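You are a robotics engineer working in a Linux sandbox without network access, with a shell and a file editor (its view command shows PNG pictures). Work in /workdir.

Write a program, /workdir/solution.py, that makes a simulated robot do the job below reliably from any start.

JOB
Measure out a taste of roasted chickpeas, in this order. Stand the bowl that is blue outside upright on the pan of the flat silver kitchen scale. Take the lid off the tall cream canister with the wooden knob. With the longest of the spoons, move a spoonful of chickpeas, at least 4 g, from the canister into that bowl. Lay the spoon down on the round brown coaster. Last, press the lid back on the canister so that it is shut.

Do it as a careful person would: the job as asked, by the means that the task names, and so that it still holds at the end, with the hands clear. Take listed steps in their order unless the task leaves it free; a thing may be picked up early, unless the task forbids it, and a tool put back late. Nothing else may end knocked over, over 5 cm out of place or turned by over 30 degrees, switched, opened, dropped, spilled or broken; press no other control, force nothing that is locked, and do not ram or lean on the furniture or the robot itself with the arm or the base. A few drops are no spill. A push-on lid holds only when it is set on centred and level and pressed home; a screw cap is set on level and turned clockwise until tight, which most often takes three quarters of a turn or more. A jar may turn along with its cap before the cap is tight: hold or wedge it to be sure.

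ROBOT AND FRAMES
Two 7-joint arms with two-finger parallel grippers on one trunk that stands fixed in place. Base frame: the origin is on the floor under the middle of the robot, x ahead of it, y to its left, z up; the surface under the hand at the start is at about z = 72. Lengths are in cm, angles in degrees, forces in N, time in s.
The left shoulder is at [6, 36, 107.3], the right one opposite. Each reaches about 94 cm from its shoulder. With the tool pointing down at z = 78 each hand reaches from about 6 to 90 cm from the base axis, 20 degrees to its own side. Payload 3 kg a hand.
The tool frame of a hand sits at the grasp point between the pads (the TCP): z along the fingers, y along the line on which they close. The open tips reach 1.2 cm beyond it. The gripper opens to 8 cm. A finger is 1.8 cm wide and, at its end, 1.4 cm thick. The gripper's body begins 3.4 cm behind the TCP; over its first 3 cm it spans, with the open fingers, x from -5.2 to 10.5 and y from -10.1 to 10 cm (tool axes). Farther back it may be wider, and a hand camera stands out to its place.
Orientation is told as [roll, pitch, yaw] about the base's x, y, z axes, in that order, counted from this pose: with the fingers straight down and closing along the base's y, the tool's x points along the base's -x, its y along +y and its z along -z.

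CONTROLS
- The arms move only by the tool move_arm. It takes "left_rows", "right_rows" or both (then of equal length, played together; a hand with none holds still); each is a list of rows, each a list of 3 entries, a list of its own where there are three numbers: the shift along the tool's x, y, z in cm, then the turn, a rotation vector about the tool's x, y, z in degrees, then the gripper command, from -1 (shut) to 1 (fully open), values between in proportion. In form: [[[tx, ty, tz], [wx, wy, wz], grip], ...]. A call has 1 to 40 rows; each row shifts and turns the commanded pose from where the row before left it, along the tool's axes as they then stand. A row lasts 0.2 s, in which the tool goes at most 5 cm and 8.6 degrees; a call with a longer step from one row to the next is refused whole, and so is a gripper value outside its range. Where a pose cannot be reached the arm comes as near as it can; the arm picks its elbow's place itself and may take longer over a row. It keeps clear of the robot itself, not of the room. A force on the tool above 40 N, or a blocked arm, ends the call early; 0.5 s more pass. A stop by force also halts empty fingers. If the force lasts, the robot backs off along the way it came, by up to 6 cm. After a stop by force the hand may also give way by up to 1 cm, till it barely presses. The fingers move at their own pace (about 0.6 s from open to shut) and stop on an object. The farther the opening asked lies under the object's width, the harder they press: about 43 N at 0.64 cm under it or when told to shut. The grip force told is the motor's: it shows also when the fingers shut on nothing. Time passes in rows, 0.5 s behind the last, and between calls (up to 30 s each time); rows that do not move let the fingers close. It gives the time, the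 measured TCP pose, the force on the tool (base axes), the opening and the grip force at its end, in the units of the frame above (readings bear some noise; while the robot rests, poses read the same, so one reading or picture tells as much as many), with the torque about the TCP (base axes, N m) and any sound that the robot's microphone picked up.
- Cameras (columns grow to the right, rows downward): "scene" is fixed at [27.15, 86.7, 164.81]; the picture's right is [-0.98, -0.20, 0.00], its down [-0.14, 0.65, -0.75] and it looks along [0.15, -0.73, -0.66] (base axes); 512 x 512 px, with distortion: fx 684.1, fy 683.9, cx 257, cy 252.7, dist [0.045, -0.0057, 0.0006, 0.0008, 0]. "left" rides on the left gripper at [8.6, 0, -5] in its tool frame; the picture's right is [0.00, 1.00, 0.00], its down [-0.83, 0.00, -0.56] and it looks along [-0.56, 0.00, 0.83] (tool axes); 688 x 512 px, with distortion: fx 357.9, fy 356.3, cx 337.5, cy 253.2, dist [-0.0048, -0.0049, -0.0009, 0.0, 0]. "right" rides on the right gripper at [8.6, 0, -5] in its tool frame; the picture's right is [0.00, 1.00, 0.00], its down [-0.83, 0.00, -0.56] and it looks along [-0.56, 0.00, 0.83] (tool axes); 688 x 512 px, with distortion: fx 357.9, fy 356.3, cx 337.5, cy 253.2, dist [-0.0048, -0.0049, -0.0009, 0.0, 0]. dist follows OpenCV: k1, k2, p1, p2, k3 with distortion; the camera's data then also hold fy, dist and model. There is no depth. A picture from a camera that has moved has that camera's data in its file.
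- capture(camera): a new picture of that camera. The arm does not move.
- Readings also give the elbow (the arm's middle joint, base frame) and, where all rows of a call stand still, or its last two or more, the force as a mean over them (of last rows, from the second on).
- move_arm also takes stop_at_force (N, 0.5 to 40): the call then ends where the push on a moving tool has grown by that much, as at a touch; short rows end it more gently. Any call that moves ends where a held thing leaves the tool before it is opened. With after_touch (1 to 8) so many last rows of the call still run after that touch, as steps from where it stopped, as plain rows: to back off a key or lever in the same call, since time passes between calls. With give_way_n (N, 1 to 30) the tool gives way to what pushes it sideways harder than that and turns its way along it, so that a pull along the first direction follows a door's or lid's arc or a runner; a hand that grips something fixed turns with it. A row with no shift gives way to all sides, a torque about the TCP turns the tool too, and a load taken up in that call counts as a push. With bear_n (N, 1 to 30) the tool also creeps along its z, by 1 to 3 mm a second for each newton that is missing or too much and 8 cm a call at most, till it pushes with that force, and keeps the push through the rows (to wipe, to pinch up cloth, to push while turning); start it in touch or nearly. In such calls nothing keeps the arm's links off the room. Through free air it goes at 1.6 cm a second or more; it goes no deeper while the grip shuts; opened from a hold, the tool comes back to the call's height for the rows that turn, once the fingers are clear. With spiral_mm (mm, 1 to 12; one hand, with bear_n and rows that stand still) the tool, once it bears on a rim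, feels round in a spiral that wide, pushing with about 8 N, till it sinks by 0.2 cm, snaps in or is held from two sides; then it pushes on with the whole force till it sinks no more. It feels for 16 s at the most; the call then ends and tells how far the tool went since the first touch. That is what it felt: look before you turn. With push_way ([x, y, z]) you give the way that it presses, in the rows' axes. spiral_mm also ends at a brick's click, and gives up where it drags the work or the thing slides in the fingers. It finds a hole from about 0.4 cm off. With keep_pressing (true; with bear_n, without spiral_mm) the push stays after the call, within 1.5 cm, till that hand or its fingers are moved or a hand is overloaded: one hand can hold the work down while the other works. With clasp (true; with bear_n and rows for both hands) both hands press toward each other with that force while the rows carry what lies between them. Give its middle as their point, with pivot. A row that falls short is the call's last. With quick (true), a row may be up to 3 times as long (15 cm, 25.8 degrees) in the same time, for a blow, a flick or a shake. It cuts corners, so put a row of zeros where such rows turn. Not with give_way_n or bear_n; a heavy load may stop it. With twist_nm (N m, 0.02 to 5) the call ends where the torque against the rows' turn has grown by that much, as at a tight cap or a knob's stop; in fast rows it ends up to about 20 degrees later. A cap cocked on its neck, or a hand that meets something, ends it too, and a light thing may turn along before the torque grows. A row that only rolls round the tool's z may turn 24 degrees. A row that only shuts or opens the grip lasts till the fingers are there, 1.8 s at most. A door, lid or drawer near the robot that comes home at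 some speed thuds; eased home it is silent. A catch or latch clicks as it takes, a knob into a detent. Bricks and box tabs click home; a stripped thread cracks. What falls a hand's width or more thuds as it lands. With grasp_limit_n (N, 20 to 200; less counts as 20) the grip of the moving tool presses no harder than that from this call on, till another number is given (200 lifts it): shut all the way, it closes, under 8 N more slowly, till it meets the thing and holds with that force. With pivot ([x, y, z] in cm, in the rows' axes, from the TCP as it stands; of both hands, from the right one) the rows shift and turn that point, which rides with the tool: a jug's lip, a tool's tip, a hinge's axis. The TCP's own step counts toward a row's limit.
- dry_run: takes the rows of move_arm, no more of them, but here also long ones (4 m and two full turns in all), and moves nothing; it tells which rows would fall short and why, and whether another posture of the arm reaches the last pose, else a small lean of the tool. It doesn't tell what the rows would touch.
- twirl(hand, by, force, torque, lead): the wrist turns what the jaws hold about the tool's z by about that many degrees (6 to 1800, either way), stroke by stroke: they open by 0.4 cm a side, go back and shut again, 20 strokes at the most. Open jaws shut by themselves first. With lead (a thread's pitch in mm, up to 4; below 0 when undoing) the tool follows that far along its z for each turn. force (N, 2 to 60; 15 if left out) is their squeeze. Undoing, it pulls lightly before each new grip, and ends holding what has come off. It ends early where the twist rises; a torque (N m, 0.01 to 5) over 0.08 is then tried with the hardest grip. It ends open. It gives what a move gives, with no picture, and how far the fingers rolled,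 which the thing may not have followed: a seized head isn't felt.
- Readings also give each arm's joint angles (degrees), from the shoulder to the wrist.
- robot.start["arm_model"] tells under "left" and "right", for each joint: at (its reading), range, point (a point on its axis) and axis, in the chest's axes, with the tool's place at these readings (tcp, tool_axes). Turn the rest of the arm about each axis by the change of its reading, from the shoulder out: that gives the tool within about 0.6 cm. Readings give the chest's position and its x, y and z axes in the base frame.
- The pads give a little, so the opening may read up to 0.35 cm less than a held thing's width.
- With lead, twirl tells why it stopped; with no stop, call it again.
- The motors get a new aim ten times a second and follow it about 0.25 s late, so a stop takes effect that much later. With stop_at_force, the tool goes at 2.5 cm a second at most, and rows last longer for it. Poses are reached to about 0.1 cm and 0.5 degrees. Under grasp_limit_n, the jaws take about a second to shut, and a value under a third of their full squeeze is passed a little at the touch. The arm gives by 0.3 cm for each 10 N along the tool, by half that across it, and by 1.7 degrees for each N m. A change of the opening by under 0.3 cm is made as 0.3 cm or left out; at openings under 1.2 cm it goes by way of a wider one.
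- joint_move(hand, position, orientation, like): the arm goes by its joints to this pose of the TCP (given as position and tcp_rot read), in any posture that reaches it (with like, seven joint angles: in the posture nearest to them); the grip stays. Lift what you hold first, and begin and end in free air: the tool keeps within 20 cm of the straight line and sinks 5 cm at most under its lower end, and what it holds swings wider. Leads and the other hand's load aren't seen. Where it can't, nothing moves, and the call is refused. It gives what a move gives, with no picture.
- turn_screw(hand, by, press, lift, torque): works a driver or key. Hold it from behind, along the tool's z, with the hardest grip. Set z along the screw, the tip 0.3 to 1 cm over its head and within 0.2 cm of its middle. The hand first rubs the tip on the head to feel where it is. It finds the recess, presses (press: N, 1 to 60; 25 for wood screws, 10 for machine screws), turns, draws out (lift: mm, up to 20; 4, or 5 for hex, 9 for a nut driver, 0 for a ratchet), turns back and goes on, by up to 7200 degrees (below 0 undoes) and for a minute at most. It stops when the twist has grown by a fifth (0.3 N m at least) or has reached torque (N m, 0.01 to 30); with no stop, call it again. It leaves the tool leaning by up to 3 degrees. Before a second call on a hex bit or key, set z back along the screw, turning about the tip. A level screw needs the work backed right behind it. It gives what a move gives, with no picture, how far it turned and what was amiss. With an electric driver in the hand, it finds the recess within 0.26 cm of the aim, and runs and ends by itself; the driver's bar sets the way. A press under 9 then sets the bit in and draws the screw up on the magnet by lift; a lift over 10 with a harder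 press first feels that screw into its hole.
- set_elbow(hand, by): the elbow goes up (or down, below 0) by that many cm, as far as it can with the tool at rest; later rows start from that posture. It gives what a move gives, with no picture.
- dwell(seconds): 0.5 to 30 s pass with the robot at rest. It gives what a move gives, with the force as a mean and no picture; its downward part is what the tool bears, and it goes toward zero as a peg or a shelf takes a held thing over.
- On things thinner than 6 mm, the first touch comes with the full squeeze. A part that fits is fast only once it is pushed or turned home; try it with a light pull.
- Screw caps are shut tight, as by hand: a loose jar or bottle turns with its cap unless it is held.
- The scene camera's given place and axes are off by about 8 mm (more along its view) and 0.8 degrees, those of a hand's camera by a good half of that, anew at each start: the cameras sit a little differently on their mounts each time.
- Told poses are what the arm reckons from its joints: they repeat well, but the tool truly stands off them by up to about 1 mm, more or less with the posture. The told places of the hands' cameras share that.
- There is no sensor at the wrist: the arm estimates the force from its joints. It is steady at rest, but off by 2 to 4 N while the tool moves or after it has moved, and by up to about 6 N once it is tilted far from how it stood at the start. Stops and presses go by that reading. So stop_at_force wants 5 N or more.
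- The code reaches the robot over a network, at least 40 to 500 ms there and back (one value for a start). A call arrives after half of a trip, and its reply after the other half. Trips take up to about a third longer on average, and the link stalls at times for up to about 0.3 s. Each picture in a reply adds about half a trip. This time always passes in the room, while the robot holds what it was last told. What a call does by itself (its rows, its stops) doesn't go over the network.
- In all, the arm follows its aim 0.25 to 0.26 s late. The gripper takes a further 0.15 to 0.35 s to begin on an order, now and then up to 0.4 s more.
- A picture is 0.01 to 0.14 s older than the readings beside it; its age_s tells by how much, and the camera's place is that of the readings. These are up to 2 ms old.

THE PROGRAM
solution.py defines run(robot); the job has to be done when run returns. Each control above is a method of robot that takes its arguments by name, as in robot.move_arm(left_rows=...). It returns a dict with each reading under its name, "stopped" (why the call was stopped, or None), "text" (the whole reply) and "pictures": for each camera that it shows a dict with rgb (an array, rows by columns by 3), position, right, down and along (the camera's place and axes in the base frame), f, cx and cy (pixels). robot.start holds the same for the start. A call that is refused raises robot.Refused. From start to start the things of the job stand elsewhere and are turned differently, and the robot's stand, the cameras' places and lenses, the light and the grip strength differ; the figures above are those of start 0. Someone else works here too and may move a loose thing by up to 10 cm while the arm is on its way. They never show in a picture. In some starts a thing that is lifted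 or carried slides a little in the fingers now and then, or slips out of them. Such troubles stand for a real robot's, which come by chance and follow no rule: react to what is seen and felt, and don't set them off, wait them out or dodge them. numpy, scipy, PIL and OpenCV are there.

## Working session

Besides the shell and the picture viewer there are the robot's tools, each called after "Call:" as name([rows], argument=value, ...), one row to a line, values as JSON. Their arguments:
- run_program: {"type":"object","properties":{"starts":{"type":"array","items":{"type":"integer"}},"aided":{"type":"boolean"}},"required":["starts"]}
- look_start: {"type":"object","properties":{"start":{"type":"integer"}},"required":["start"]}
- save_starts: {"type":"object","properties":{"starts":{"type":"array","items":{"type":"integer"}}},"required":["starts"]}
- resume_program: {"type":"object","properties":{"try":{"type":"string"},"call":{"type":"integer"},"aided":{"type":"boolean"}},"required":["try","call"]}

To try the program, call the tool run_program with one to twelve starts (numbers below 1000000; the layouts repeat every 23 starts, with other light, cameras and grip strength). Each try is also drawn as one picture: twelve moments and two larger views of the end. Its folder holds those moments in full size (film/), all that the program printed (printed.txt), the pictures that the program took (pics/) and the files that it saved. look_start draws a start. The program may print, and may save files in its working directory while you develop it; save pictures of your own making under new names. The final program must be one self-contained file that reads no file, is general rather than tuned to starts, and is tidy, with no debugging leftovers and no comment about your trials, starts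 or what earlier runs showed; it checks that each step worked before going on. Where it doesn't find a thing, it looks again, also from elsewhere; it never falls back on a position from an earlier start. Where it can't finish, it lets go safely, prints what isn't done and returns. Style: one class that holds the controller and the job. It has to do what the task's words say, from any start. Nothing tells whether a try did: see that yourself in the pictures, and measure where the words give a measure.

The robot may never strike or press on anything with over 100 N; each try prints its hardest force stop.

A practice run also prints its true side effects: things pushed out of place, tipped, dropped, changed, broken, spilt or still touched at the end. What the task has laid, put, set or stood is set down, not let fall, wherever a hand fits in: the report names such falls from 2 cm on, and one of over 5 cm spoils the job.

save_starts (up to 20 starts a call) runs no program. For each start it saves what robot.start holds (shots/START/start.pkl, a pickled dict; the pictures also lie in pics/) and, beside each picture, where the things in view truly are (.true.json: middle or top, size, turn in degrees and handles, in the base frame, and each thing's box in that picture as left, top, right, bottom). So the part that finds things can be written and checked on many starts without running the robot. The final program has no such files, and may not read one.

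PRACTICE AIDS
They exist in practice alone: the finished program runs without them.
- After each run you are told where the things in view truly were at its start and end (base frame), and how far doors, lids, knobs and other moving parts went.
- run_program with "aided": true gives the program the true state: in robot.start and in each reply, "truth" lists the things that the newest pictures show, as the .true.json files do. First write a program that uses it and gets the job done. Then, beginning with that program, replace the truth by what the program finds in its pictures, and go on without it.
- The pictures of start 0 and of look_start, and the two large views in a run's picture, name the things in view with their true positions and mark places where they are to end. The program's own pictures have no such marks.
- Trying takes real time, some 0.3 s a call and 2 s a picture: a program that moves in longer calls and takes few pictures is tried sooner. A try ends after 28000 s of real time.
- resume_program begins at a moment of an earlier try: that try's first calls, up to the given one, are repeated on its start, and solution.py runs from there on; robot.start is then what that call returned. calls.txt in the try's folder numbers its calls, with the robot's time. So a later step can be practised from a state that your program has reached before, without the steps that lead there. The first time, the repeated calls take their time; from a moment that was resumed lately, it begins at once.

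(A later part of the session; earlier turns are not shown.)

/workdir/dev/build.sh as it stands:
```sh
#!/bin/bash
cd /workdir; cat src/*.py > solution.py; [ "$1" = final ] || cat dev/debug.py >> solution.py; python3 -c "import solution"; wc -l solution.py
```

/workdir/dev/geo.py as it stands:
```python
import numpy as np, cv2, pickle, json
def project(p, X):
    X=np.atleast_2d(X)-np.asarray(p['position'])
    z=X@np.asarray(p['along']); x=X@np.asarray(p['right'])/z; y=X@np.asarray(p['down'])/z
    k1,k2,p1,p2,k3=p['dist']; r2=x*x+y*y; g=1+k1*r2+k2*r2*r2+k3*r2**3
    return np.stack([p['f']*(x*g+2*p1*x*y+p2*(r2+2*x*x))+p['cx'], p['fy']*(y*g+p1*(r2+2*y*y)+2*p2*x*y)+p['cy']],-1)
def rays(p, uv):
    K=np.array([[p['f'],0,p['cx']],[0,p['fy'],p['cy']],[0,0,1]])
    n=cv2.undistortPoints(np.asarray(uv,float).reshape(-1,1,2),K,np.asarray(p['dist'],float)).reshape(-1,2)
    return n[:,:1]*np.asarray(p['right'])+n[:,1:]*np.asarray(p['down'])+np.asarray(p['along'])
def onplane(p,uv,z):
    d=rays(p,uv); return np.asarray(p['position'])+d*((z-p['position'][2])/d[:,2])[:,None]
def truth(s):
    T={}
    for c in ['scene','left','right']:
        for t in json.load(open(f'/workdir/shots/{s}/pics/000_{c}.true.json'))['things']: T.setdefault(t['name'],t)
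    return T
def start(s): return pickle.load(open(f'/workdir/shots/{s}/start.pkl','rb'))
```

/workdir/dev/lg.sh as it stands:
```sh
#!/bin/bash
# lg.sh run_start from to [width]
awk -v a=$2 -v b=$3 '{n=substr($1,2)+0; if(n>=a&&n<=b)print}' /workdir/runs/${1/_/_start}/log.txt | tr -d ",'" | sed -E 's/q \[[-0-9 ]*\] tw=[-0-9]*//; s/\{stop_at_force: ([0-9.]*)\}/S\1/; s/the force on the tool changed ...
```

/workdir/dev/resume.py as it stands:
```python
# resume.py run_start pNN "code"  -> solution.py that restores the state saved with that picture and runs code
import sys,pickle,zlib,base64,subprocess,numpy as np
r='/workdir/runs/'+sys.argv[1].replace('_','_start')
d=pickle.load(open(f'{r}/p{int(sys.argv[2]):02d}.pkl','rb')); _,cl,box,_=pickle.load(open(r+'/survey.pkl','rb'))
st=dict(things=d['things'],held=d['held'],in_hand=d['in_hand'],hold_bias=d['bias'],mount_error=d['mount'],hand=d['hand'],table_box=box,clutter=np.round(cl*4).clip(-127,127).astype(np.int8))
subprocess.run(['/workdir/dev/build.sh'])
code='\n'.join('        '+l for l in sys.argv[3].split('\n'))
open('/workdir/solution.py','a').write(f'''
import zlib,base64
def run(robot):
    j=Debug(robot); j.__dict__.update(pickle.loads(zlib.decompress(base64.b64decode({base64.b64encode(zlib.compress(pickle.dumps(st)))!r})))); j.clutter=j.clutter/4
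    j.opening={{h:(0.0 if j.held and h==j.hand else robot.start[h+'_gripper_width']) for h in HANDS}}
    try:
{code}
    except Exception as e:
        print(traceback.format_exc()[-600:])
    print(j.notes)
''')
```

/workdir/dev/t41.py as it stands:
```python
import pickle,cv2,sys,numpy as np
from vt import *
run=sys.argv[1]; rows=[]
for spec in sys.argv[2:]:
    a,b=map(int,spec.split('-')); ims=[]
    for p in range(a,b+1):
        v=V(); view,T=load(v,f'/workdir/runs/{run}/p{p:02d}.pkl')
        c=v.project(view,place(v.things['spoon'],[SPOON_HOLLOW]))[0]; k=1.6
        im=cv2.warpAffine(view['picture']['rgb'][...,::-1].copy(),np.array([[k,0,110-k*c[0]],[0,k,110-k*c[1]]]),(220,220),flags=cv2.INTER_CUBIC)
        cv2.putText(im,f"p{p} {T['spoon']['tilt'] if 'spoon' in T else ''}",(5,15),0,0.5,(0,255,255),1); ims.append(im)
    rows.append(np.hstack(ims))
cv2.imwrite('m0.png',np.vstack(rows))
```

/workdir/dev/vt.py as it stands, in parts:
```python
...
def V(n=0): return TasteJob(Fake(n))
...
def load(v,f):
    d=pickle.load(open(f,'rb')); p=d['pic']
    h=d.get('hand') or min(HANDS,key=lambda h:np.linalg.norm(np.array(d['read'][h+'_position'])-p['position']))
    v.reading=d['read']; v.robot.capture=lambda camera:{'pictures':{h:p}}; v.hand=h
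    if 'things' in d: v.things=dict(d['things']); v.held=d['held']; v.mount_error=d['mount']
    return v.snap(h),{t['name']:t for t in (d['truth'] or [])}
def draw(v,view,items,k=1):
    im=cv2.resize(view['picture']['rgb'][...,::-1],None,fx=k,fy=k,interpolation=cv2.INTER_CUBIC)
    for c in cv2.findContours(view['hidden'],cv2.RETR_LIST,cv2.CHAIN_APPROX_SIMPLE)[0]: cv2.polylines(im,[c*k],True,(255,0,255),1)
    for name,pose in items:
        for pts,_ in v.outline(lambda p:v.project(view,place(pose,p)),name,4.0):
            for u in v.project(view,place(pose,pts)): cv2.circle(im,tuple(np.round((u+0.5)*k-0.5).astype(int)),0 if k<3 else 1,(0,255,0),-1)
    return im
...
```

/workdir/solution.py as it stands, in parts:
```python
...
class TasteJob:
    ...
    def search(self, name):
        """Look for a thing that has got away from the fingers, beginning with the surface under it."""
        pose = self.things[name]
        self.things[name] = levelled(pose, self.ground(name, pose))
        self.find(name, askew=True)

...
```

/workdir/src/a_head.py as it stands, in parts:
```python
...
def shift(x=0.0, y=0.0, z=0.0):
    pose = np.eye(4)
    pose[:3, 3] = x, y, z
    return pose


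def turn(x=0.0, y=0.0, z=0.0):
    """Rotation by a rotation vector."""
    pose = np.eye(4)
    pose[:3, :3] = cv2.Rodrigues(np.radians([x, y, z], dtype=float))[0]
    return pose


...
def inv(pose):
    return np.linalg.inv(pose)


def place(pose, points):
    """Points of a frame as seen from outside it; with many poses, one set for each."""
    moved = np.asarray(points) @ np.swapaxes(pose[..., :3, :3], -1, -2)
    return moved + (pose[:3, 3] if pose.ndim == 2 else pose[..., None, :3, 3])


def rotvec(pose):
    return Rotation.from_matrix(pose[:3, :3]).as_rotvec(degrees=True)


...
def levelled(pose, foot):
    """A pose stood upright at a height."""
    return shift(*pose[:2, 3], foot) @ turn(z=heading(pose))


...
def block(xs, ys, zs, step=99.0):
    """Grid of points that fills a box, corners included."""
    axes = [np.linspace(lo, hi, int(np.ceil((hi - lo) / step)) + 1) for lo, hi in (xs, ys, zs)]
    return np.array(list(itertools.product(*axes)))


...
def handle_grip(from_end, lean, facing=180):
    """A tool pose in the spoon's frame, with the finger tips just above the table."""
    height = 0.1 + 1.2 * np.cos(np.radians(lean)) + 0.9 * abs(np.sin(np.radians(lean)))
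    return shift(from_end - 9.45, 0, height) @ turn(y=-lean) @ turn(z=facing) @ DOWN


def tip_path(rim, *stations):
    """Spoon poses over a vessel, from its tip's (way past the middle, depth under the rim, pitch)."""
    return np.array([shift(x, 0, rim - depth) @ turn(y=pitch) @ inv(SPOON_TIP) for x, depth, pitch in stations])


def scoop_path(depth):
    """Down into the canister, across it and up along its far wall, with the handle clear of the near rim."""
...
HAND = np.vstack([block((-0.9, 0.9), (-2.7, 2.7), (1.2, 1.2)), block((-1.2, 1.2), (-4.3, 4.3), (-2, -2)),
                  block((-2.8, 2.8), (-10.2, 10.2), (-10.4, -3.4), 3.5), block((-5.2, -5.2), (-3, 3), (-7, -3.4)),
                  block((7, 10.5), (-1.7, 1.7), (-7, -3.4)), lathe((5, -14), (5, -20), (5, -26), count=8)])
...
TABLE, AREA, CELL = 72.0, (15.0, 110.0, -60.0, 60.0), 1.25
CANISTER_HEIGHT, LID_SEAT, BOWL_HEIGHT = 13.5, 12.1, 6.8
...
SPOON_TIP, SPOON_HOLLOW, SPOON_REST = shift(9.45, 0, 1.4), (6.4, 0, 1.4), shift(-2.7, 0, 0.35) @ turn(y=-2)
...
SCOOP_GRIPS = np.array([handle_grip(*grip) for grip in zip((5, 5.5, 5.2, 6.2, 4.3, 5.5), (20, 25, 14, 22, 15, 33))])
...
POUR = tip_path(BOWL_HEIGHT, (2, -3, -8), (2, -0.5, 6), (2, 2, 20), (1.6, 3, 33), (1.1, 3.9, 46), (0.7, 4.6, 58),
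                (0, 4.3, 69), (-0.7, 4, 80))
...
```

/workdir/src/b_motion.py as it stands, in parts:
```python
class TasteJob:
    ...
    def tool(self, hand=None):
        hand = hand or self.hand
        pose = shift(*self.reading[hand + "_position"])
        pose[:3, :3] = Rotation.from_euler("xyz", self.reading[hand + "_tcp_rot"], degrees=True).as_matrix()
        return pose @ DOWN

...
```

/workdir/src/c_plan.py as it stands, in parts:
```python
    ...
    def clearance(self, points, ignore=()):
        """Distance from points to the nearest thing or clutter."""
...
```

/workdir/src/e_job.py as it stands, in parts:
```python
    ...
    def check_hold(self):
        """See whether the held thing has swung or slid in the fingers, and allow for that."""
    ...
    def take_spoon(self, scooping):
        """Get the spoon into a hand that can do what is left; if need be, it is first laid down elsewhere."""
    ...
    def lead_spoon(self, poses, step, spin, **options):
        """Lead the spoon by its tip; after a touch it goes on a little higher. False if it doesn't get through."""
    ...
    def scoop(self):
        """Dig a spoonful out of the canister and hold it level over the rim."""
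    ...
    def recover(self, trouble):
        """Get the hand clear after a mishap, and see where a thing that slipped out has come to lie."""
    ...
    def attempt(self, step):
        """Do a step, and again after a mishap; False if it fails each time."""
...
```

View /workdir/dev/m0.png

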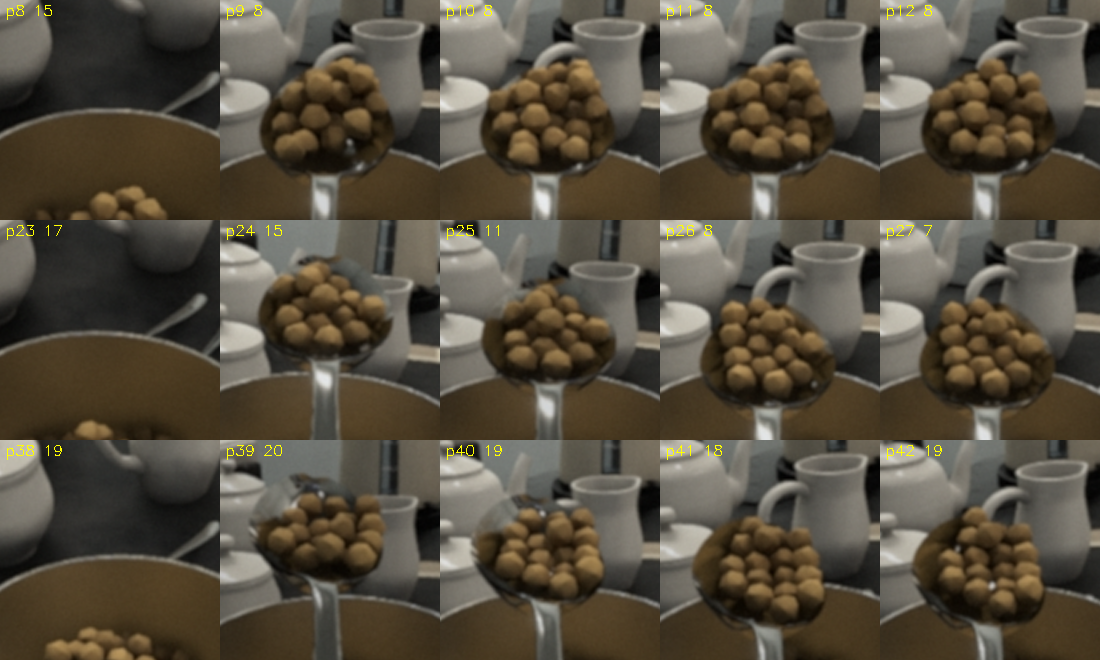

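```bash
cd /workdir && for d in $(ls runs | cut -c1-3 | sort -u); do f=$(ls runs/${d}_*/solution.py | head -1); echo "$d $(ls -d runs/${d}_* | wc -l) $(grep -h -m2 'SCOOP_GRIPS =\|SPOON_GRIPS =\|SPOON_GRIP =' $f | cut -c1-150)"; done | head -40; cd dev; cat > t42.py <<'EOF'
import glob,re
for f in sorted(glob.glob('/workdir/runs/*/log.txt')):
    run=f.split('/')[-2]
    if int(run[:3])<14 or run[:3] in('027','028','029','031','034'): continue
    L=open(f).read().split('\n'); g=None; w=None
    for i,l in enumerate(L):
        if ' grasp ' in l and 'spoon True' in l:
            g=re.search(r'in_hand \[([^\]]*)\]',l).group(1).split(); w=re.search(r' w (\S+)',L[i-1]).group(1); h=L[i-1].split()[3]
        if ' hold ' in l and 'spoon' in l and i and "stop_at_force': 10" in L[i-1] and g:
            a=float(re.findall(r'\[([^\]]*)\]',l)[3].split()[1])
            gr=next((m.split()[-1] for m in L[i:] if ' display ' in m and 'nan' not in m),'0')
            print(f"{float(g[0]):5.2f} {float(g[2]):5.2f} w={w} {h} swing={a:6.1f} g={float(gr)-333:.0f} {run}"); g=None
EOF
python3 t42.py | sort -n
```

```text
003 1 
004 1 
005 1 
006 1 
007 4 
008 8 
009 4 SCOOP_GRIPS = np.array([handle_grip(*grip) for grip in ((5, 20), (5.5, 25), (5.2, 14), (6.2, 22), (4.3, 15), (5.5, 33))])
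010 8 SCOOP_GRIPS = np.array([handle_grip(*grip) for grip in ((5, 20), (5.5, 25), (5.2, 14), (6.2, 22), (4.3, 15), (5.5, 33))])
011 8 SCOOP_GRIPS = np.array([handle_grip(*grip) for grip in ((5, 20), (5.5, 25), (5.2, 14), (6.2, 22), (4.3, 15), (5.5, 33))])
012 8 SCOOP_GRIPS = np.array([handle_grip(*grip) for grip in ((5, 20), (5.5, 25), (5.2, 14), (6.2, 22), (4.3, 15), (5.5, 33))])
013 1 SCOOP_GRIPS = np.array([handle_grip(*grip) for grip in ((5, 20), (5.5, 25), (5.2, 14), (6.2, 22), (4.3, 15), (5.5, 33))])
014 1 SCOOP_GRIPS = np.array([handle_grip(*grip) for grip in ((5, 20), (5.5, 25), (5.2, 14), (6.2, 22), (4.3, 15), (5.5, 33))])
015 8 SCOOP_GRIPS = np.array([handle_grip(*grip) for grip in ((5, 20), (5.5, 25), (5.2, 14), (6.2, 22), (4.3, 15), (5.5, 33))])
016 1 SCOOP_GRIPS = np.array([handle_grip(*grip) for grip in ((5, 20), (5.5, 25), (5.2, 14), (6.2, 22), (4.3, 15), (5.5, 33))])
017 8 SCOOP_GRIPS = np.array([handle_grip(*grip) for grip in ((5, 20), (5.5, 25), (5.2, 14), (6.2, 22), (4.3, 15), (5.5, 33))])
018 1 SCOOP_GRIPS = np.array([handle_grip(*grip) for grip in ((5, 20), (5.5, 25), (5.2, 14), (6.2, 22), (4.3, 15), (5.5, 33))])
019 1 SCOOP_GRIPS = np.array([handle_grip(*grip) for grip in ((5, 20), (5.5, 25), (5.2, 14), (6.2, 22), (4.3, 15), (5.5, 33))])
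020 1 SCOOP_GRIPS = np.array([handle_grip(*grip) for grip in ((5, 20), (5.5, 25), (5.2, 14), (6.2, 22), (4.3, 15), (5.5, 33))])
021 1 SCOOP_GRIPS = np.array([handle_grip(*grip) for grip in ((5, 20), (5.5, 25), (5.2, 14), (6.2, 22), (4.3, 15), (5.5, 33))])
022 1 SCOOP_GRIPS = np.array([handle_grip(*grip) for grip in ((5, 20), (5.5, 25), (5.2, 14), (6.2, 22), (4.3, 15), (5.5, 33))])
023 1 SCOOP_GRIPS = np.array([handle_grip(*grip) for grip in ((5, 20), (5.5, 25), (5.2, 14), (6.2, 22), (4.3, 15), (5.5, 33))])
024 10 SCOOP_GRIPS = np.array([handle_grip(*grip) for grip in zip((5, 5.5, 5.2, 6.2, 4.3, 5.5), (20, 25, 14, 22, 15, 33))])
025 12 SCOOP_GRIPS = np.array([handle_grip(*grip) for grip in zip((5, 5.5, 5.2, 6.2, 4.3, 5.5), (20, 25, 14, 22, 15, 33))])
026 1 SCOOP_GRIPS = np.array([handle_grip(*grip) for grip in zip((5, 5.5, 5.2, 6.2, 4.3, 5.5), (20, 25, 14, 22, 15, 33))])
027 1 SCOOP_GRIPS = np.array([handle_grip(*grip) for grip in zip((5, 5.5, 5.2, 6.2, 4.3, 5.5), (20, 25, 14, 22, 15, 33))])
028 1 SCOOP_GRIPS = np.array([handle_grip(*grip) for grip in zip((5, 5.5, 5.2, 6.2, 4.3, 5.5), (20, 25, 14, 22, 15, 33))])
029 1 SCOOP_GRIPS = np.array([handle_grip(*grip) for grip in zip((5, 5.5, 5.2, 6.2, 4.3, 5.5), (20, 25, 14, 22, 15, 33))])
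030 1 SCOOP_GRIPS = np.array([handle_grip(*grip) for grip in zip((5, 5.5, 5.2, 6.2, 4.3, 5.5), (20, 25, 14, 22, 15, 33))])
031 1 SCOOP_GRIPS = np.array([handle_grip(*grip) for grip in zip((5, 5.5, 5.2, 6.2, 4.3, 5.5), (20, 25, 14, 22, 15, 33))])
032 12 SCOOP_GRIPS = np.array([handle_grip(*grip) for grip in zip((5, 5.5, 5.2, 6.2, 4.3, 5.5), (20, 25, 14, 22, 15, 33))])
033 12 SCOOP_GRIPS = np.array([handle_grip(*grip) for grip in zip((5, 5.5, 5.2, 6.2, 4.3, 5.5), (20, 25, 14, 22, 15, 33))])
034 1 SCOOP_GRIPS = np.array([handle_grip(*grip) for grip in zip((5, 5.5, 5.2, 6.2, 4.3, 5.5), (20, 25, 14, 22, 15, 33))])
 2.41  3.57 w=0.96 r swing=  -9.9 g=12 017_start73
 2.43  3.52 w=0.96 l swing= -30.7 g=8 025_start116
 2.50  3.59 w=0.91 l swing= -30.1 g=13 017_start70
 2.53  3.56 w=0.99 r swing= -28.2 g=25 033_start142
 2.55  3.55 w=0.95 l swing= -10.0 g=8 015_start48
 2.57  3.58 w=0.97 r swing=  -7.4 g=9 025_start119
 2.61  3.70 w=0.91 r swing=   3.9 g=0 015_start50
 3.56  3.00 w=0.96 r swing=   3.3 g=10 025_start110
 3.56  3.02 w=0.99 l swing= -21.4 g=11 033_start141
 3.58  2.98 w=0.98 r swing=   0.0 g=10 033_start144
 3.60  3.00 w=0.99 r swing= -10.6 g=11 015_start66
 3.60  3.05 w=0.97 l swing=  -9.4 g=10 017_start72
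 3.63  3.00 w=0.97 l swing=   0.1 g=11 033_start126
 3.64  3.10 w=0.96 l swing=   0.0 g=13 033_start134
 3.64  3.10 w=0.98 r swing=  -7.4 g=13 025_start112
 3.65  2.96 w=0.95 l swing=  -2.6 g=8 019_start70
 3.65  2.96 w=1.0 r swing=  -3.0 g=10 033_start138
 3.65  3.01 w=0.99 r swing=  -6.6 g=7 033_start135
 3.65  3.02 w=0.97 r swing=  -0.0 g=11 025_start120
 3.66  3.01 w=0.96 l swing=  -0.0 g=7 016_start68
 3.67  2.98 w=0.99 l swing=  -0.4 g=12 033_start137
 3.67  3.01 w=0.97 l swing=  -0.8 g=19 018_start72
 3.67  3.04 w=0.98 l swing=  -2.1 g=10 025_start111
 3.67  3.06 w=0.95 l swing=  -7.7 g=10 017_start76
 3.68  3.06 w=0.96 l swing=  -3.1 g=14 025_start118
 3.69  3.02 w=0.99 r swing=  -3.5 g=9 017_start89
 3.69  3.09 w=0.99 r swing=  -0.0 g=12 033_start136
 3.70  3.02 w=0.96 r swing=  -1.6 g=8 025_start121
 3.71  3.03 w=0.97 l swing=   0.5 g=13 025_start114
 3.71  3.08 w=1.0 r swing= -15.1 g=8 025_start117
 3.71  3.10 w=0.98 r swing= -12.9 g=10 017_start71
 3.73  3.04 w=1.01 r swing= -17.9 g=-333 025_start113
 3.75  3.10 w=0.99 r swing=  -0.2 g=7 015_start63
 3.76  3.08 w=0.99 r swing=  -7.8 g=13 017_start74
 3.77  3.05 w=0.97 r swing=  -0.0 g=10 015_start60
 3.77  3.08 w=0.97 r swing=  -3.2 g=12 015_start67
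 3.78  3.13 w=0.95 l swing=   0.0 g=16 033_start139
 3.83  3.06 w=0.99 r swing= -22.1 g=6 033_start143
 3.89  3.05 w=0.97 r swing=  -0.5 g=12 033_start140
 3.89  3.06 w=0.95 r swing=  -0.0 g=12 022_start70
 3.90  3.11 w=0.93 l swing=  -0.0 g=6 015_start68
 3.93  3.10 w=0.99 r swing=  -2.4 g=10 017_start75
 4.72  2.89 w=1.02 r swing=  -1.8 g=5 025_start115
 4.77  2.90 w=1.02 r swing=  -0.0 g=8 015_start69
```

```bash
cd /workdir && cat > dev/griptest.sh <<'EOF'
#!/bin/bash
# griptest.sh run_start pNN fill "grips"
python3 /workdir/dev/resume.py $1 $2 "j.fill=$3; j.empty_grams=333
for g in [$4]:
    SCOOP_GRIPS[:]=handle_grip(*g); j.spoonfuls=0
    try:
        j.take_spoon(True); h0=j.in_hand; w=j.reading[j.hand+'_gripper_width']
        j.scoop(); h1=j.in_hand; out=[]
        base=levelled(j.things['spoon'],TABLE); base[:2,3]=j.things['canister'][:2,3]
        for k in range(2):
            j.check_hold(); out.append(round(rotvec(j.in_hand@inv(h0))[1])); j.lead_spoon(base@tip_path(CANISTER_HEIGHT,(2.5,-4,-8)),0.5,3.0)
        j.check_hold(); print(g,j.hand,w,round(rotvec(h1@inv(h0))[1]),out,'p',j.n,flush=True)
        j.lead_spoon(base@tip_path(CANISTER_HEIGHT,(2,0.3,30),(3,2,60),(2.5,-4,-8)),0.8,5.0); j.laden=False; j.check_hold()
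    except RuntimeError as e:
        print(g,e,flush=True); j.attempt(lambda: j.recover(str(e)))"
EOF
chmod +x dev/griptest.sh; dev/griptest.sh 033_142 21 4.6 "(5.2,14),(4.3,15),(5,8),(3.3,12),(6.5,12),(4,8),(5,20),(7.5,15),(2.5,12)"
```

```text
1503 solution.py
```

Call:
resume_program(try="033_start142", call=67, aided=true)

```text
start 142: the program ran to its end; ended at 628 s after 307 calls; force stops 0; side effects: none; picture: runs/035_start142/film.png
truly, at the start (base frame, cm): rinsing bowl middle [51.8, 9.2, 75.4], turned -4.0 degrees; kitchen scale pan top [55.8, -26.0, 73.8], turned -90.0 degrees; chickpea canister middle [78.2, -12.6, 78.7], turned 170.0 degrees; spoon middle [50.6, -9.4, 72.9], turned 22.0 degrees; coaster middle [86.9, 9.1, 72.3], turned 16.0 degrees; kitchen scale tare button middle [45.4, -31.5, 73.9], slid to -0.0 (shut 0.0, open 0.2); kitchen scale middle [54.0, -26.0, 72.9], turned -90.0 degrees; mug middle [76.4, 33.2, 84.4], turned -114.0 degrees; mug middle [83.3, 32.5, 84.4], turned -128.0 degrees; paper napkin middle [77.5, 44.9, 81.2], its own corners [[70.7, 51.6, 83.7], [70.4, 38.0, 83.4], [85.4, 38.1, 80.8], [85.4, 51.7, 80.8]], 100% lying open; paper napkin middle [77.5, 44.9, 81.0], its own corners [[70.7, 51.7, 83.5], [70.4, 38.1, 83.2], [85.4, 38.2, 80.7], [85.4, 51.8, 80.7]], 98% lying open; paper napkin middle [77.5, 44.9, 80.9], its own corners [[70.6, 51.6, 83.3], [70.4, 38.1, 83.1], [85.4, 38.1, 80.6], [85.4, 51.7, 80.6]], 100% lying open; paper napkin middle [77.5, 44.9, 80.8], its own corners [[70.6, 51.7, 83.2], [70.4, 38.1, 82.9], [85.4, 38.2, 80.5], [85.4, 51.8, 80.5]], 97% lying open; saucer middle [72.5, -35.5, 72.9], turned -90.0 degrees; lid middle [78.2, -12.6, 86.3], turned 170.0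 degrees; tea cup middle [92.2, 33.1, 83.6], turned -97.0 degrees
truly, at the end (base frame, cm): rinsing bowl middle [55.7, -27.5, 77.2], turned -19.0 degrees; kitchen scale pan top [55.8, -26.0, 73.8], turned -90.0 degrees; chickpea canister middle [77.6, -11.9, 78.7], turned 169.0 degrees; spoon middle [66.6, 6.6, 72.9], turned -60.0 degrees; coaster middle [86.9, 9.1, 72.3], turned 16.0 degrees; lid middle [51.6, 6.8, 74.2], turned -160.0 degrees; mug middle [76.4, 33.2, 84.4], turned -114.0 degrees; mug middle [83.3, 32.5, 84.4], turned -128.0 degrees; kitchen scale middle [54.0, -26.0, 72.9], turned -90.0 degrees; tea cup middle [92.2, 33.1, 83.6], turned -97.0 degrees; saucer middle [72.5, -35.5, 72.9], turned -90.0 degrees; teaspoon middle [83.0, -36.0, 72.7], turned 93.0 degrees; teaspoon middle [87.0, -36.0, 72.7], turned 86.0 degrees
truly, parts that move: kitchen scale tare button slides from 0 (shut) to 2 (open) mm: -0 at the start, -0 to -0 on the way, -0 at the end
(5.2, 14) right 0.99 -22 [-39, -51] p 10
(4.3, 15) right 1.05 0 [0, 0] p 23
(5, 8) right 1.02 -21 [-38, -55] p 36
(3.3, 12) right 1.05 0 [-1, -1] p 50
(6.5, 12) the spoon slipped out of the fingers
(4, 8) right 1.05 -9 [-29, -44] p 66
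(5, 20) right 1.02 -5 [-5, -5] p 83
(7.5, 15) right 0.84 0 [0, 0] p 98
(2.5, 12) the spoon slipped out of the fingers
['spoon moved 2@71', 'spoon moved 2@145', 'upturned False', 'spoon moved 2@192', 'upturned False', 'upturned False', 'upturned False', 'spoon moved 16@307']
```

```bash
cd /workdir && dev/lg.sh 035_142 0 310 150 | grep 'grasp\|ERROR\|left the\|hold' | cut -c1-125 | awk '/grasp|left the/ || !/-?0\. -?0\. -?0\./' ; cd dev; python3 - <<'EOF'
import subprocess
s=open('t41.py').read().replace("a,b=map(int,spec.split('-')); ims=[]\n    for p in range(a,b+1):","ims=[]\n    for p in map(int,spec.split(',')):")
open('t43.py','w').write(s)
EOF
python3 t43.py 035_start142 10,23,36,50 66,83,98,98
```

```text
[9 111s] grasp p03 spoon True [0.99/173 0.99/180] err=[-0.0 -0.2 0.0] tilt=0/1 yaw=-2 in_hand [3.92 0.05 2.56] bias [0.08 0.0
[11 113s] hold p04 spoon [0.91/167 0.99/180] [ 0.08 -0.03 0.06] [ 0. -3. 0.6] err=[0.2 -0.2 -0.08] tilt=3/2 yaw=-0
[14 119s] hold p05 spoon [0.57/105 0.93/176] [0.25 0.12 0.05] [-0. -1.7 0.6] err=[-0.13 -0.48 -0.02] tilt=6/7 yaw=-0
[21 137s] hold p07 spoon [0.42/100 0.92/184] [0.07 0.06 0.22] [ 0.1 -20.6 0.3] err=[-0.19 -0.33 0.28] tilt=12/16 yaw=-0
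[23 140s] hold p08 spoon [0.60/118 0.87/157] [0.17 0.01 0.21] [ 0. -17. 0.3] err=[-0.27 -0.31 0.68] tilt=9/17 yaw=-0
[25 143s] hold p09 spoon [0.54/99 0.77/120] [ 0.27 -0. 0.17] [ -0.1 -12.1 -1.1] err=[-0.3 -0.22 0.26] tilt=4/7 yaw=-1
[27 145s] hold p10 spoon [0.66/103 0.74/107] [ 0.08 -0.01 0.06] [ 0. -4.7 0.2] err=[-0.3 -0.13 0.42] tilt=3/2 yaw=-0
[29 152s] hold p11 spoon [0.74/104 0.83/115] [0.08 0.02 0.04] [-0. -2.9 -0.2] err=[-0.31 -0.11 0.39] tilt=5/3 yaw=-0
[31 157s] hold p12 spoon [0.76/103 0.93/126] [-0.05 -0.06 0. ] [-0. -0.1 -0.5] err=[0.1 -0.47 0.37] tilt=41/45 yaw=0
[45 185s] grasp p16 spoon True [1.00/189 1.00/178] err=[-0.09 -0.05 0.0] tilt=0/3 yaw=-1 in_hand [6.66 0.16 3.37] bias [0.23 
[47 187s] hold p17 spoon [0.61/109 0.99/178] [-0.09 0.01 0.14] [ 0. -7.7 0.6] err=[1.59 -1.27 0.18] tilt=8/13 yaw=-1
[67 223s] hold p25 spoon [0.66/118 0.94/179] [0.15 0.01 0.17] [ -0. -13.4 -0.1] err=[1.56 -1.24 -0.39] tilt=13/14 yaw=0
[80 245s] grasp p29 spoon True [0.98/171 0.99/174] err=[-0.13 -0.13 0.0] tilt=0/1 yaw=-1 in_hand [4.28 0.18 2.08] bias [0.07 
[82 247s] hold p30 spoon [0.81/143 0.99/175] [0.04 0. 0.05] [-0. -0.8 0.6] err=[-0.06 -0.3 0.04] tilt=1/2 yaw=-0
[85 251s] hold p31 spoon [0.87/155 0.98/176] [0.11 0.03 0.06] [-0. -0.9 0.2] err=[-0.2 -0.28 0.08] tilt=7/6 yaw=0
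[92 269s] hold p33 spoon [0.63/112 0.97/190] [ 0.34 -0.02 0.27] [ 0.2 -20.2 0.9] err=[-0.14 -0.37 0.34] tilt=12/16 yaw=-1
[94 272s] hold p34 spoon [0.71/138 0.90/179] [0.18 0.02 0.2 ] [ -0.1 -16.9 -0.5] err=[-0.14 -0.33 0.65] tilt=9/16 yaw=-1
[96 275s] hold p35 spoon [0.49/99 0.90/145] [ 0.17 -0.02 0.2 ] [ -0.1 -16.7 -0.7] err=[-0.24 -0.27 0.61] tilt=8/16 yaw=-1
[98 278s] hold p36 spoon [0.54/88 0.94/129] [0.11 0.03 0.11] [ 0. -9. 0.1] err=[-0.29 -0.22 0.65] tilt=1/8 yaw=0
[100 285s] hold p37 spoon [0.79/107 0.90/115] [ 0.07 -0.02 0.03] [-0. -2.7 -0.7] err=[-0.4 -0.06 0.54] tilt=5/3 yaw=-1
[116 316s] grasp p42 spoon True [0.99/191 1.00/183] err=[0.11 -0.22 0.0] tilt=0/12 yaw=-2 in_hand [7.94 0.22 3.21] bias [ 0.1
[133 346s] hold p48 spoon [0.72/132 1.00/193] [-0.15 0.05 0.08] [-0. -0.8 0.4] err=[0.82 -2.16 0.51] tilt=7/15 yaw=-2
[142 363s] mv r 13 S6 [68.15 6.35 73.66] d=0.11/0.3 F [-0.7 -0.1 3.0] w 0.0 row 13 (right hand): the held thing left the tool
[160 387s] grasp p58 spoon True [1.00/187 1.00/168] err=[0.12 -0.19 0.0] tilt=0/3 yaw=-1 in_hand [7.38 0.1 2.48] bias [ 0.22 
[177 417s] hold p63 spoon [0.45/79 1.00/181] [-0.24 0.03 0.2 ] [-0. -8.9 1.2] err=[0.74 -2.12 0.67] tilt=1/10 yaw=-1
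[179 420s] hold p64 spoon [0.68/124 0.95/180] [ 0.29 -0.03 0.24] [ 0.1 -19.8 0.3] err=[0.74 -2.0 -0.48] tilt=12/13 yaw=-1
[181 423s] hold p65 spoon [0.46/103 0.79/160] [0.25 0.02 0.18] [ 0.1 -15.2 0.7] err=[0.75 -1.96 0.18] tilt=7/13 yaw=-1
[183 426s] hold p66 spoon [0.53/109 0.81/124] [ 0.2 -0.04 0.18] [ -0.2 -15.1 -1.6] err=[0.7 -1.88 0.16] tilt=7/12 yaw=-2
[185 432s] hold p67 spoon [0.43/66 0.84/104] [0.14 0.04 0.14] [ -0.1 -11.3 -0.7] err=[0.68 -1.82 0.54] tilt=3/11 yaw=-1
[187 437s] hold p68 spoon [0.86/108 0.94/120] [-0.05 -0.04 0.01] [-0. -0.2 -0.9] err=[1.5 -1.16 -0.68] tilt=43/52 yaw=-1
[207 474s] grasp p74 spoon True [0.99/178 0.96/179] err=[-0.23 -0.14 0.0] tilt=0/1 yaw=-2 in_hand [3.96 0.17 3.11] bias [-0.0
[209 475s] hold p75 spoon [0.85/154 0.99/197] [ 0.25 -0.04 0.1 ] [ 0. -7.6 0.7] err=[0.18 -0.47 -0.55] tilt=8/2 yaw=-0
[223 499s] hold p80 spoon [0.50/97 0.93/186] [0.04 0.06 0.04] [ 0. -4.6 1. ] err=[-0.08 -0.45 -0.18] tilt=4/7 yaw=0
[233 514s] hold p85 spoon [0.87/177 0.93/188] [0.04 0.01 0.05] [-0. -1.9 -0.8] err=[0.15 -0.45 -0.15] tilt=2/1 yaw=1
[252 540s] grasp p91 spoon True [0.86/117 0.78/109] err=[-0.1 -0.07 0.0] tilt=0/6 yaw=-2 in_hand [1.41 0.22 1.93] bias [ 0.03
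[254 541s] hold p92 spoon [0.71/99 0.89/118] [0.06 0.16 0.02] [ 0. 2.8 -1.4] err=[-0.24 -0.38 0.08] tilt=3/6 yaw=1
[257 545s] hold p93 spoon [0.75/97 0.84/110] [0.04 0.1 0.06] [ 0. 0.3 -0.4] err=[-0.46 -0.16 0.06] tilt=8/9 yaw=1
[293 604s] grasp p106 spoon True [1.00/179 0.99/177] err=[-0.08 -0.45 0.0] tilt=0/2 yaw=-3 in_hand [ 7.92 -0.24 3.18] bias [ 
[295 605s] hold p107 spoon [0.31/54 1.00/199] [0.03 0.06 0.12] [ 0. -7.4 2.2] err=[1.02 -1.09 0.42] tilt=7/12 yaw=-1
```

View /workdir/dev/m0.png

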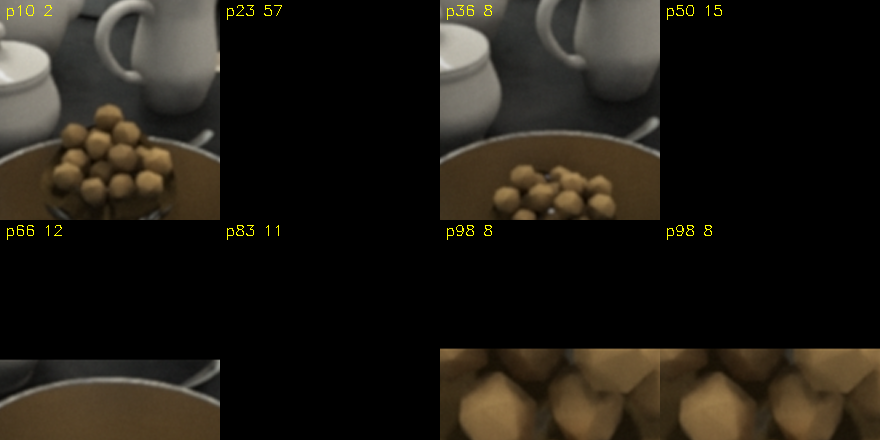

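```bash
cd /workdir && dev/lg.sh 035_142 33 66 150; cd dev; python3 - <<'EOF'
from vt import *
ims=[]
for p in (15,16,17,18):
    v=V(); view,T=load(v,f'/workdir/runs/035_start142/p{p:02d}.pkl'); ims.append(draw(v,view,[('spoon',v.things['spoon'])])[:,120:570])
    t=T['spoon']; print(p,t['centre'],t['tilt'],t['yaw'],v.tool()[:3,3].round(2))
cv2.imwrite('m0.png',np.vstack([np.hstack(ims[:2]),np.hstack(ims[2:])]))
EOF
```

```text
[33 168s] mv r 7 S6 [68.6 7.17 73.78] d=0.25/0.3 F [-0.5 -0.8 2.6] w 0.99 row 7 (right hand): FORCE
[34 170s] mv r 3 [68.6 7.17 73.78] d=0.00/0.0 F [-0.7 -0.7 2.1] w 2.6 
[35 173s] mv r 10 [68.57 7.16 86.81] d=0.04/0.1 F [1.3 0.6 -0.1] w 2.6 
[36 173s] look p13 spoon True [0.85/152] moved=0.49 err=[-0.18 -0.09 0.0] tilt=0/4 yaw=-0
[37 174s] mv r 3 [67.98 7.45 86.45] d=0.13/0.1 F [-0.2 0.2 0.6] w 2.6 
[38 174s] look p14 spoon True [0.86/163] moved=0.23 err=[-0.21 -0.31 0.0] tilt=0/4 yaw=-1
[39 175s] mv r 1 [68.13 7.04 83.57] d=0.17/0.2 F [0.2 0.0 0.3] w 2.6 
[40 179s] mv r 15 S7.0 [68.05 7.12 76.49] d=0.04/0.5 F [-0.5 -0.1 2.1] w 2.6 
[41 179s] look p15 spoon True [0.98/249] moved=0.06 err=[-0.19 -0.25 0.0] tilt=0/4 yaw=-0
[42 183s] mv r 17 S6 [68.06 7.09 73.41] d=0.92/0.2 F [1.0 -0.7 0.6] w 2.6 row 16 (right hand): FORCE
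[43 184s] mv r 1 [68.05 7.11 73.52] d=0.05/0.0 F [0.1 0.0 -0.3] w 2.6 
[44 185s] mv r 3 [68.05 7.11 73.53] d=0.01/0.5 F [-0.2 0.8 0.8] w 1.05 
[45 185s] grasp p16 spoon True [1.00/189 1.00/178] err=[-0.09 -0.05 0.0] tilt=0/3 yaw=-1 in_hand [6.66 0.16 3.37] bias [0.23 0.02 1.4 ] [ 0. -9. -0.5]
[46 187s] mv r 4 [68.0 7.1 76.55] d=0.05/0.1 F [0.5 -0.8 -0.4] w 1.05 
[47 187s] hold p17 spoon [0.61/109 0.99/178] [-0.09 0.01 0.14] [ 0. -7.7 0.6] err=[1.59 -1.27 0.18] tilt=8/13 yaw=-1
[49 191s] mv r 14 [70.65 -0.12 87.98] d=0.11/0.2 F [-1.1 -1.1 1.0] w 1.05 
[50 191s] hold p18 spoon [0.32/57 0.39/74] [0. 0. 0.] [-0. -0. -0.] err=[1.67 -3.59 6.04] tilt=8/57 yaw=-2
[51 191s] look p19 canister True [0.71/69] moved=0.03 err=[-0.33 -0.13 0.05] tilt=0/0
[52 192s] mv r 1 [70.8 -0.12 87.95] d=0.08/0.5 F [-1.6 -1.1 2.3] w 1.05 
[53 195s] mv r 11 [73.17 -4.33 100.99] d=0.05/0.4 F [1.0 2.0 -2.6] w 1.05 
[54 198s] mv r 13 S7.0 [73.27 -4.48 95.02] d=0.06/0.2 F [0.0 0.9 -1.7] w 1.05 
[55 202s] mv r 15 S10 [73.84 -5.62 90.56] d=0.15/0.4 F [0.2 0.8 -1.1] w 1.05 
[56 209s] mv r 31 S10 [70.73 -0.22 87.41] d=0.07/0.2 F [-0.7 -0.1 0.5] w 1.05 
[57 209s] hold p20 spoon [0.34/61 0.42/79] [0. 0. 0.] [-0. -0. -0.] err=[1.75 -3.59 6.11] tilt=8/57 yaw=-1
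[58 210s] mv r 1 [70.71 -0.18 87.48] d=0.05/0.4 F [-1.0 0.2 0.6] w 1.05 
[59 210s] hold p21 spoon [0.37/66 0.40/76] [0. 0. 0.] [-0. -0. -0.] err=[1.73 -3.65 6.15] tilt=8/57 yaw=-1
[60 211s] mv r 1 [70.82 -0.12 87.46] d=0.10/0.3 F [-0.4 -0.2 -0.2] w 1.05 
[61 211s] hold p22 spoon [0.36/64 0.38/73] [0. 0. 0.] [-0. -0. -0.] err=[1.74 -3.59 6.05] tilt=8/58 yaw=-1
[62 212s] mv r 1 [70.7 -0.19 87.47] d=0.04/0.4 F [0.1 0.1 0.7] w 1.05 
[63 212s] hold p23 spoon [0.37/67 0.40/76] [0. 0. 0.] [-0. -0. -0.] err=[1.72 -3.66 6.12] tilt=8/57 yaw=-2
[64 219s] mv r 29 [70.74 -0.15 87.43] d=0.05/0.2 F [0.4 -0.3 0.9] w 1.05 
[65 219s] hold p24 spoon [0.36/64 0.39/75] [0. 0. 0.] [-0. -0. -0.] err=[1.76 -3.62 6.03] tilt=8/57 yaw=-1
[66 223s] mv r 13 [69.04 5.74 76.66] d=0.12/0.3 F [0.2 -0.6 0.9] w 1.05 
15 [72.7, 4.9, 72.9] 4 -29.0 [68.05  7.12 76.49]
16 [72.6, 4.7, 72.9] 3 -28.0 [68.05  7.11 73.53]
17 [72.5, 4.7, 74.6] 13 -28.0 [68.    7.1  76.55]
18 [72.4, -3.0, 82.2] 57 -58.0 [70.65 -0.12 87.98]
```

View /workdir/dev/m0.png

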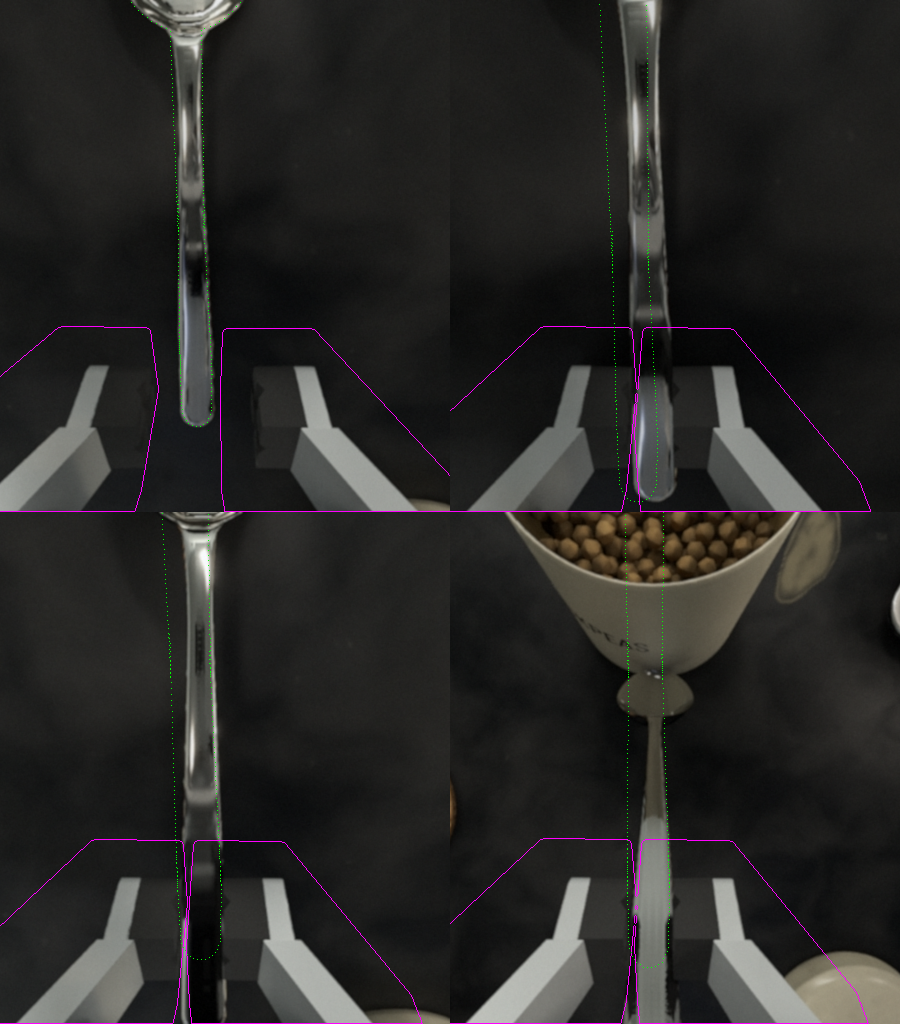

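```bash
cd /workdir/dev && cat > t44.py <<'EOF'
from vt import *
def dense(path,n=6):
    out=[]
    for a,b in zip(path,path[1:]):
        ta,tb=place(a,SPOON_TIP[:3,3]),place(b,SPOON_TIP[:3,3]); pa,pb=(np.degrees(np.arctan2(p[0,2],p[0,0])) for p in (a,b))
        for s in np.linspace(0,1,n): out.append(shift(*(ta*(1-s)+tb*s))@turn(y=pa*(1-s)+pb*s)@inv(SPOON_TIP))
    return np.array(out)
FING=np.vstack([block((-0.9,0.9),(0.4,1.8),(-1.5,1.2),0.3),block((-0.9,0.9),(-1.8,-0.4),(-1.5,1.2),0.3),block((-1.2,1.2),(-3.3,3.3),(-3.4,-2),0.6),block((-2.8,2.8),(-10.2,10.2),(-10.4,-3.4),0.8),block((-5.2,-5.2),(-3,3),(-7,-3.4),0.8),block((-5.2,10.5),(-1.7,1.7),(-7,-3.4),0.5)])
def gap(P,prof):
    r=np.hypot(P[...,0],P[...,1]); z=P[...,2]
    return np.min([np.hypot(r-a,z-b).min() for a,b in prof])
can=[(5.2,z) for z in np.arange(0,13.6,0.25)]; bowl=[(7.55,6.8),(7.3,5.6),(6.8,4.2)]
print('grip  canister(depth 6.9,7.3,7.8) bowl | model room canister, bowl')
v=V(); v.clutter=np.full((80,100,30),50.)
for f in (5,5.5,6.2,6.8,7.5,8.2):
    for l in (8,14,20,26,33):
        g=handle_grip(f,l)
        c=[gap(place(dense(scoop_path(d))@g,FING),can) for d in (6.9,7.3,7.8)]
        b=gap(place(dense(POUR)@g,FING),bowl)
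        v.things={'canister':shift(60,0,72)}; mc=v.clearance(place(v.things['canister']@scoop_path(7.3)[2:]@g,HAND)).min()
        v.things={'bowl':shift(60,0,72)}; mb=v.clearance(place(v.things['bowl']@POUR@g,HAND)).min()
        print((f,l),np.round(c,1),round(b,1),'|',round(mc,1),round(mb,1))
EOF
python3 t44.py
```

```text
grip  canister(depth 6.9,7.3,7.8) bowl | model room canister, bowl
(5, 8) [0.1 0.  0. ] 1.9 | -1.1 0.8
(5, 14) [0.6 0.2 0.1] 2.6 | -0.0 1.5
(5, 20) [1.4 1.1 0.5] 2.9 | 1.1 2.3
(5, 26) [1.5 1.3 1.1] 2.9 | 1.4 3.2
(5, 33) [1.6 1.4 1.2] 2.9 | 1.5 3.2
(5.5, 8) [0. 0. 0.] 1.4 | -1.0 0.3
(5.5, 14) [0.2 0.  0. ] 2.1 | -0.4 1.0
(5.5, 20) [1.1 0.7 0.1] 2.5 | 0.7 1.8
(5.5, 26) [1.1 1.  0.8] 2.5 | 1.0 2.7
(5.5, 33) [1.2 1.1 0.9] 2.5 | 1.1 2.8
(6.2, 8) [0. 0. 0.] 0.8 | -1.5 -0.4
(6.2, 14) [0. 0. 0.] 1.4 | -0.4 0.3
(6.2, 20) [0.6 0.3 0. ] 1.8 | 0.4 1.1
(6.2, 26) [0.7 0.6 0.5] 1.9 | 0.5 2.0
(6.2, 33) [0.8 0.7 0.6] 1.9 | 0.6 2.2
(6.8, 8) [0. 0. 0.] 0.3 | -1.3 -1.0
(6.8, 14) [0.1 0.  0. ] 0.9 | -0.8 -0.3
(6.8, 20) [0.3 0.  0. ] 1.4 | -0.0 0.5
(6.8, 26) [0.5 0.4 0.3] 1.4 | 0.1 1.5
(6.8, 33) [0.5 0.4 0.3] 1.5 | 0.1 1.7
(7.5, 8) [0. 0. 0.] 0.2 | -0.9 -1.7
(7.5, 14) [0. 0. 0.] 0.2 | -0.6 -1.0
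(7.5, 20) [0.1 0.  0. ] 0.7 | -0.5 -0.1
(7.5, 26) [0.2 0.1 0.1] 1.0 | -0.4 0.8
(7.5, 33) [0.1 0.  0. ] 1.1 | -0.4 1.2
(8.2, 8) [0. 0. 0.] 0.1 | -1.3 -2.4
(8.2, 14) [0. 0. 0.] 0.1 | -1.1 -1.7
(8.2, 20) [0. 0. 0.] 0.1 | -1.0 -0.8
(8.2, 26) [0. 0. 0.] 0.6 | -0.9 0.1
(8.2, 33) [0. 0. 0.] 0.7 | -0.9 0.9
```

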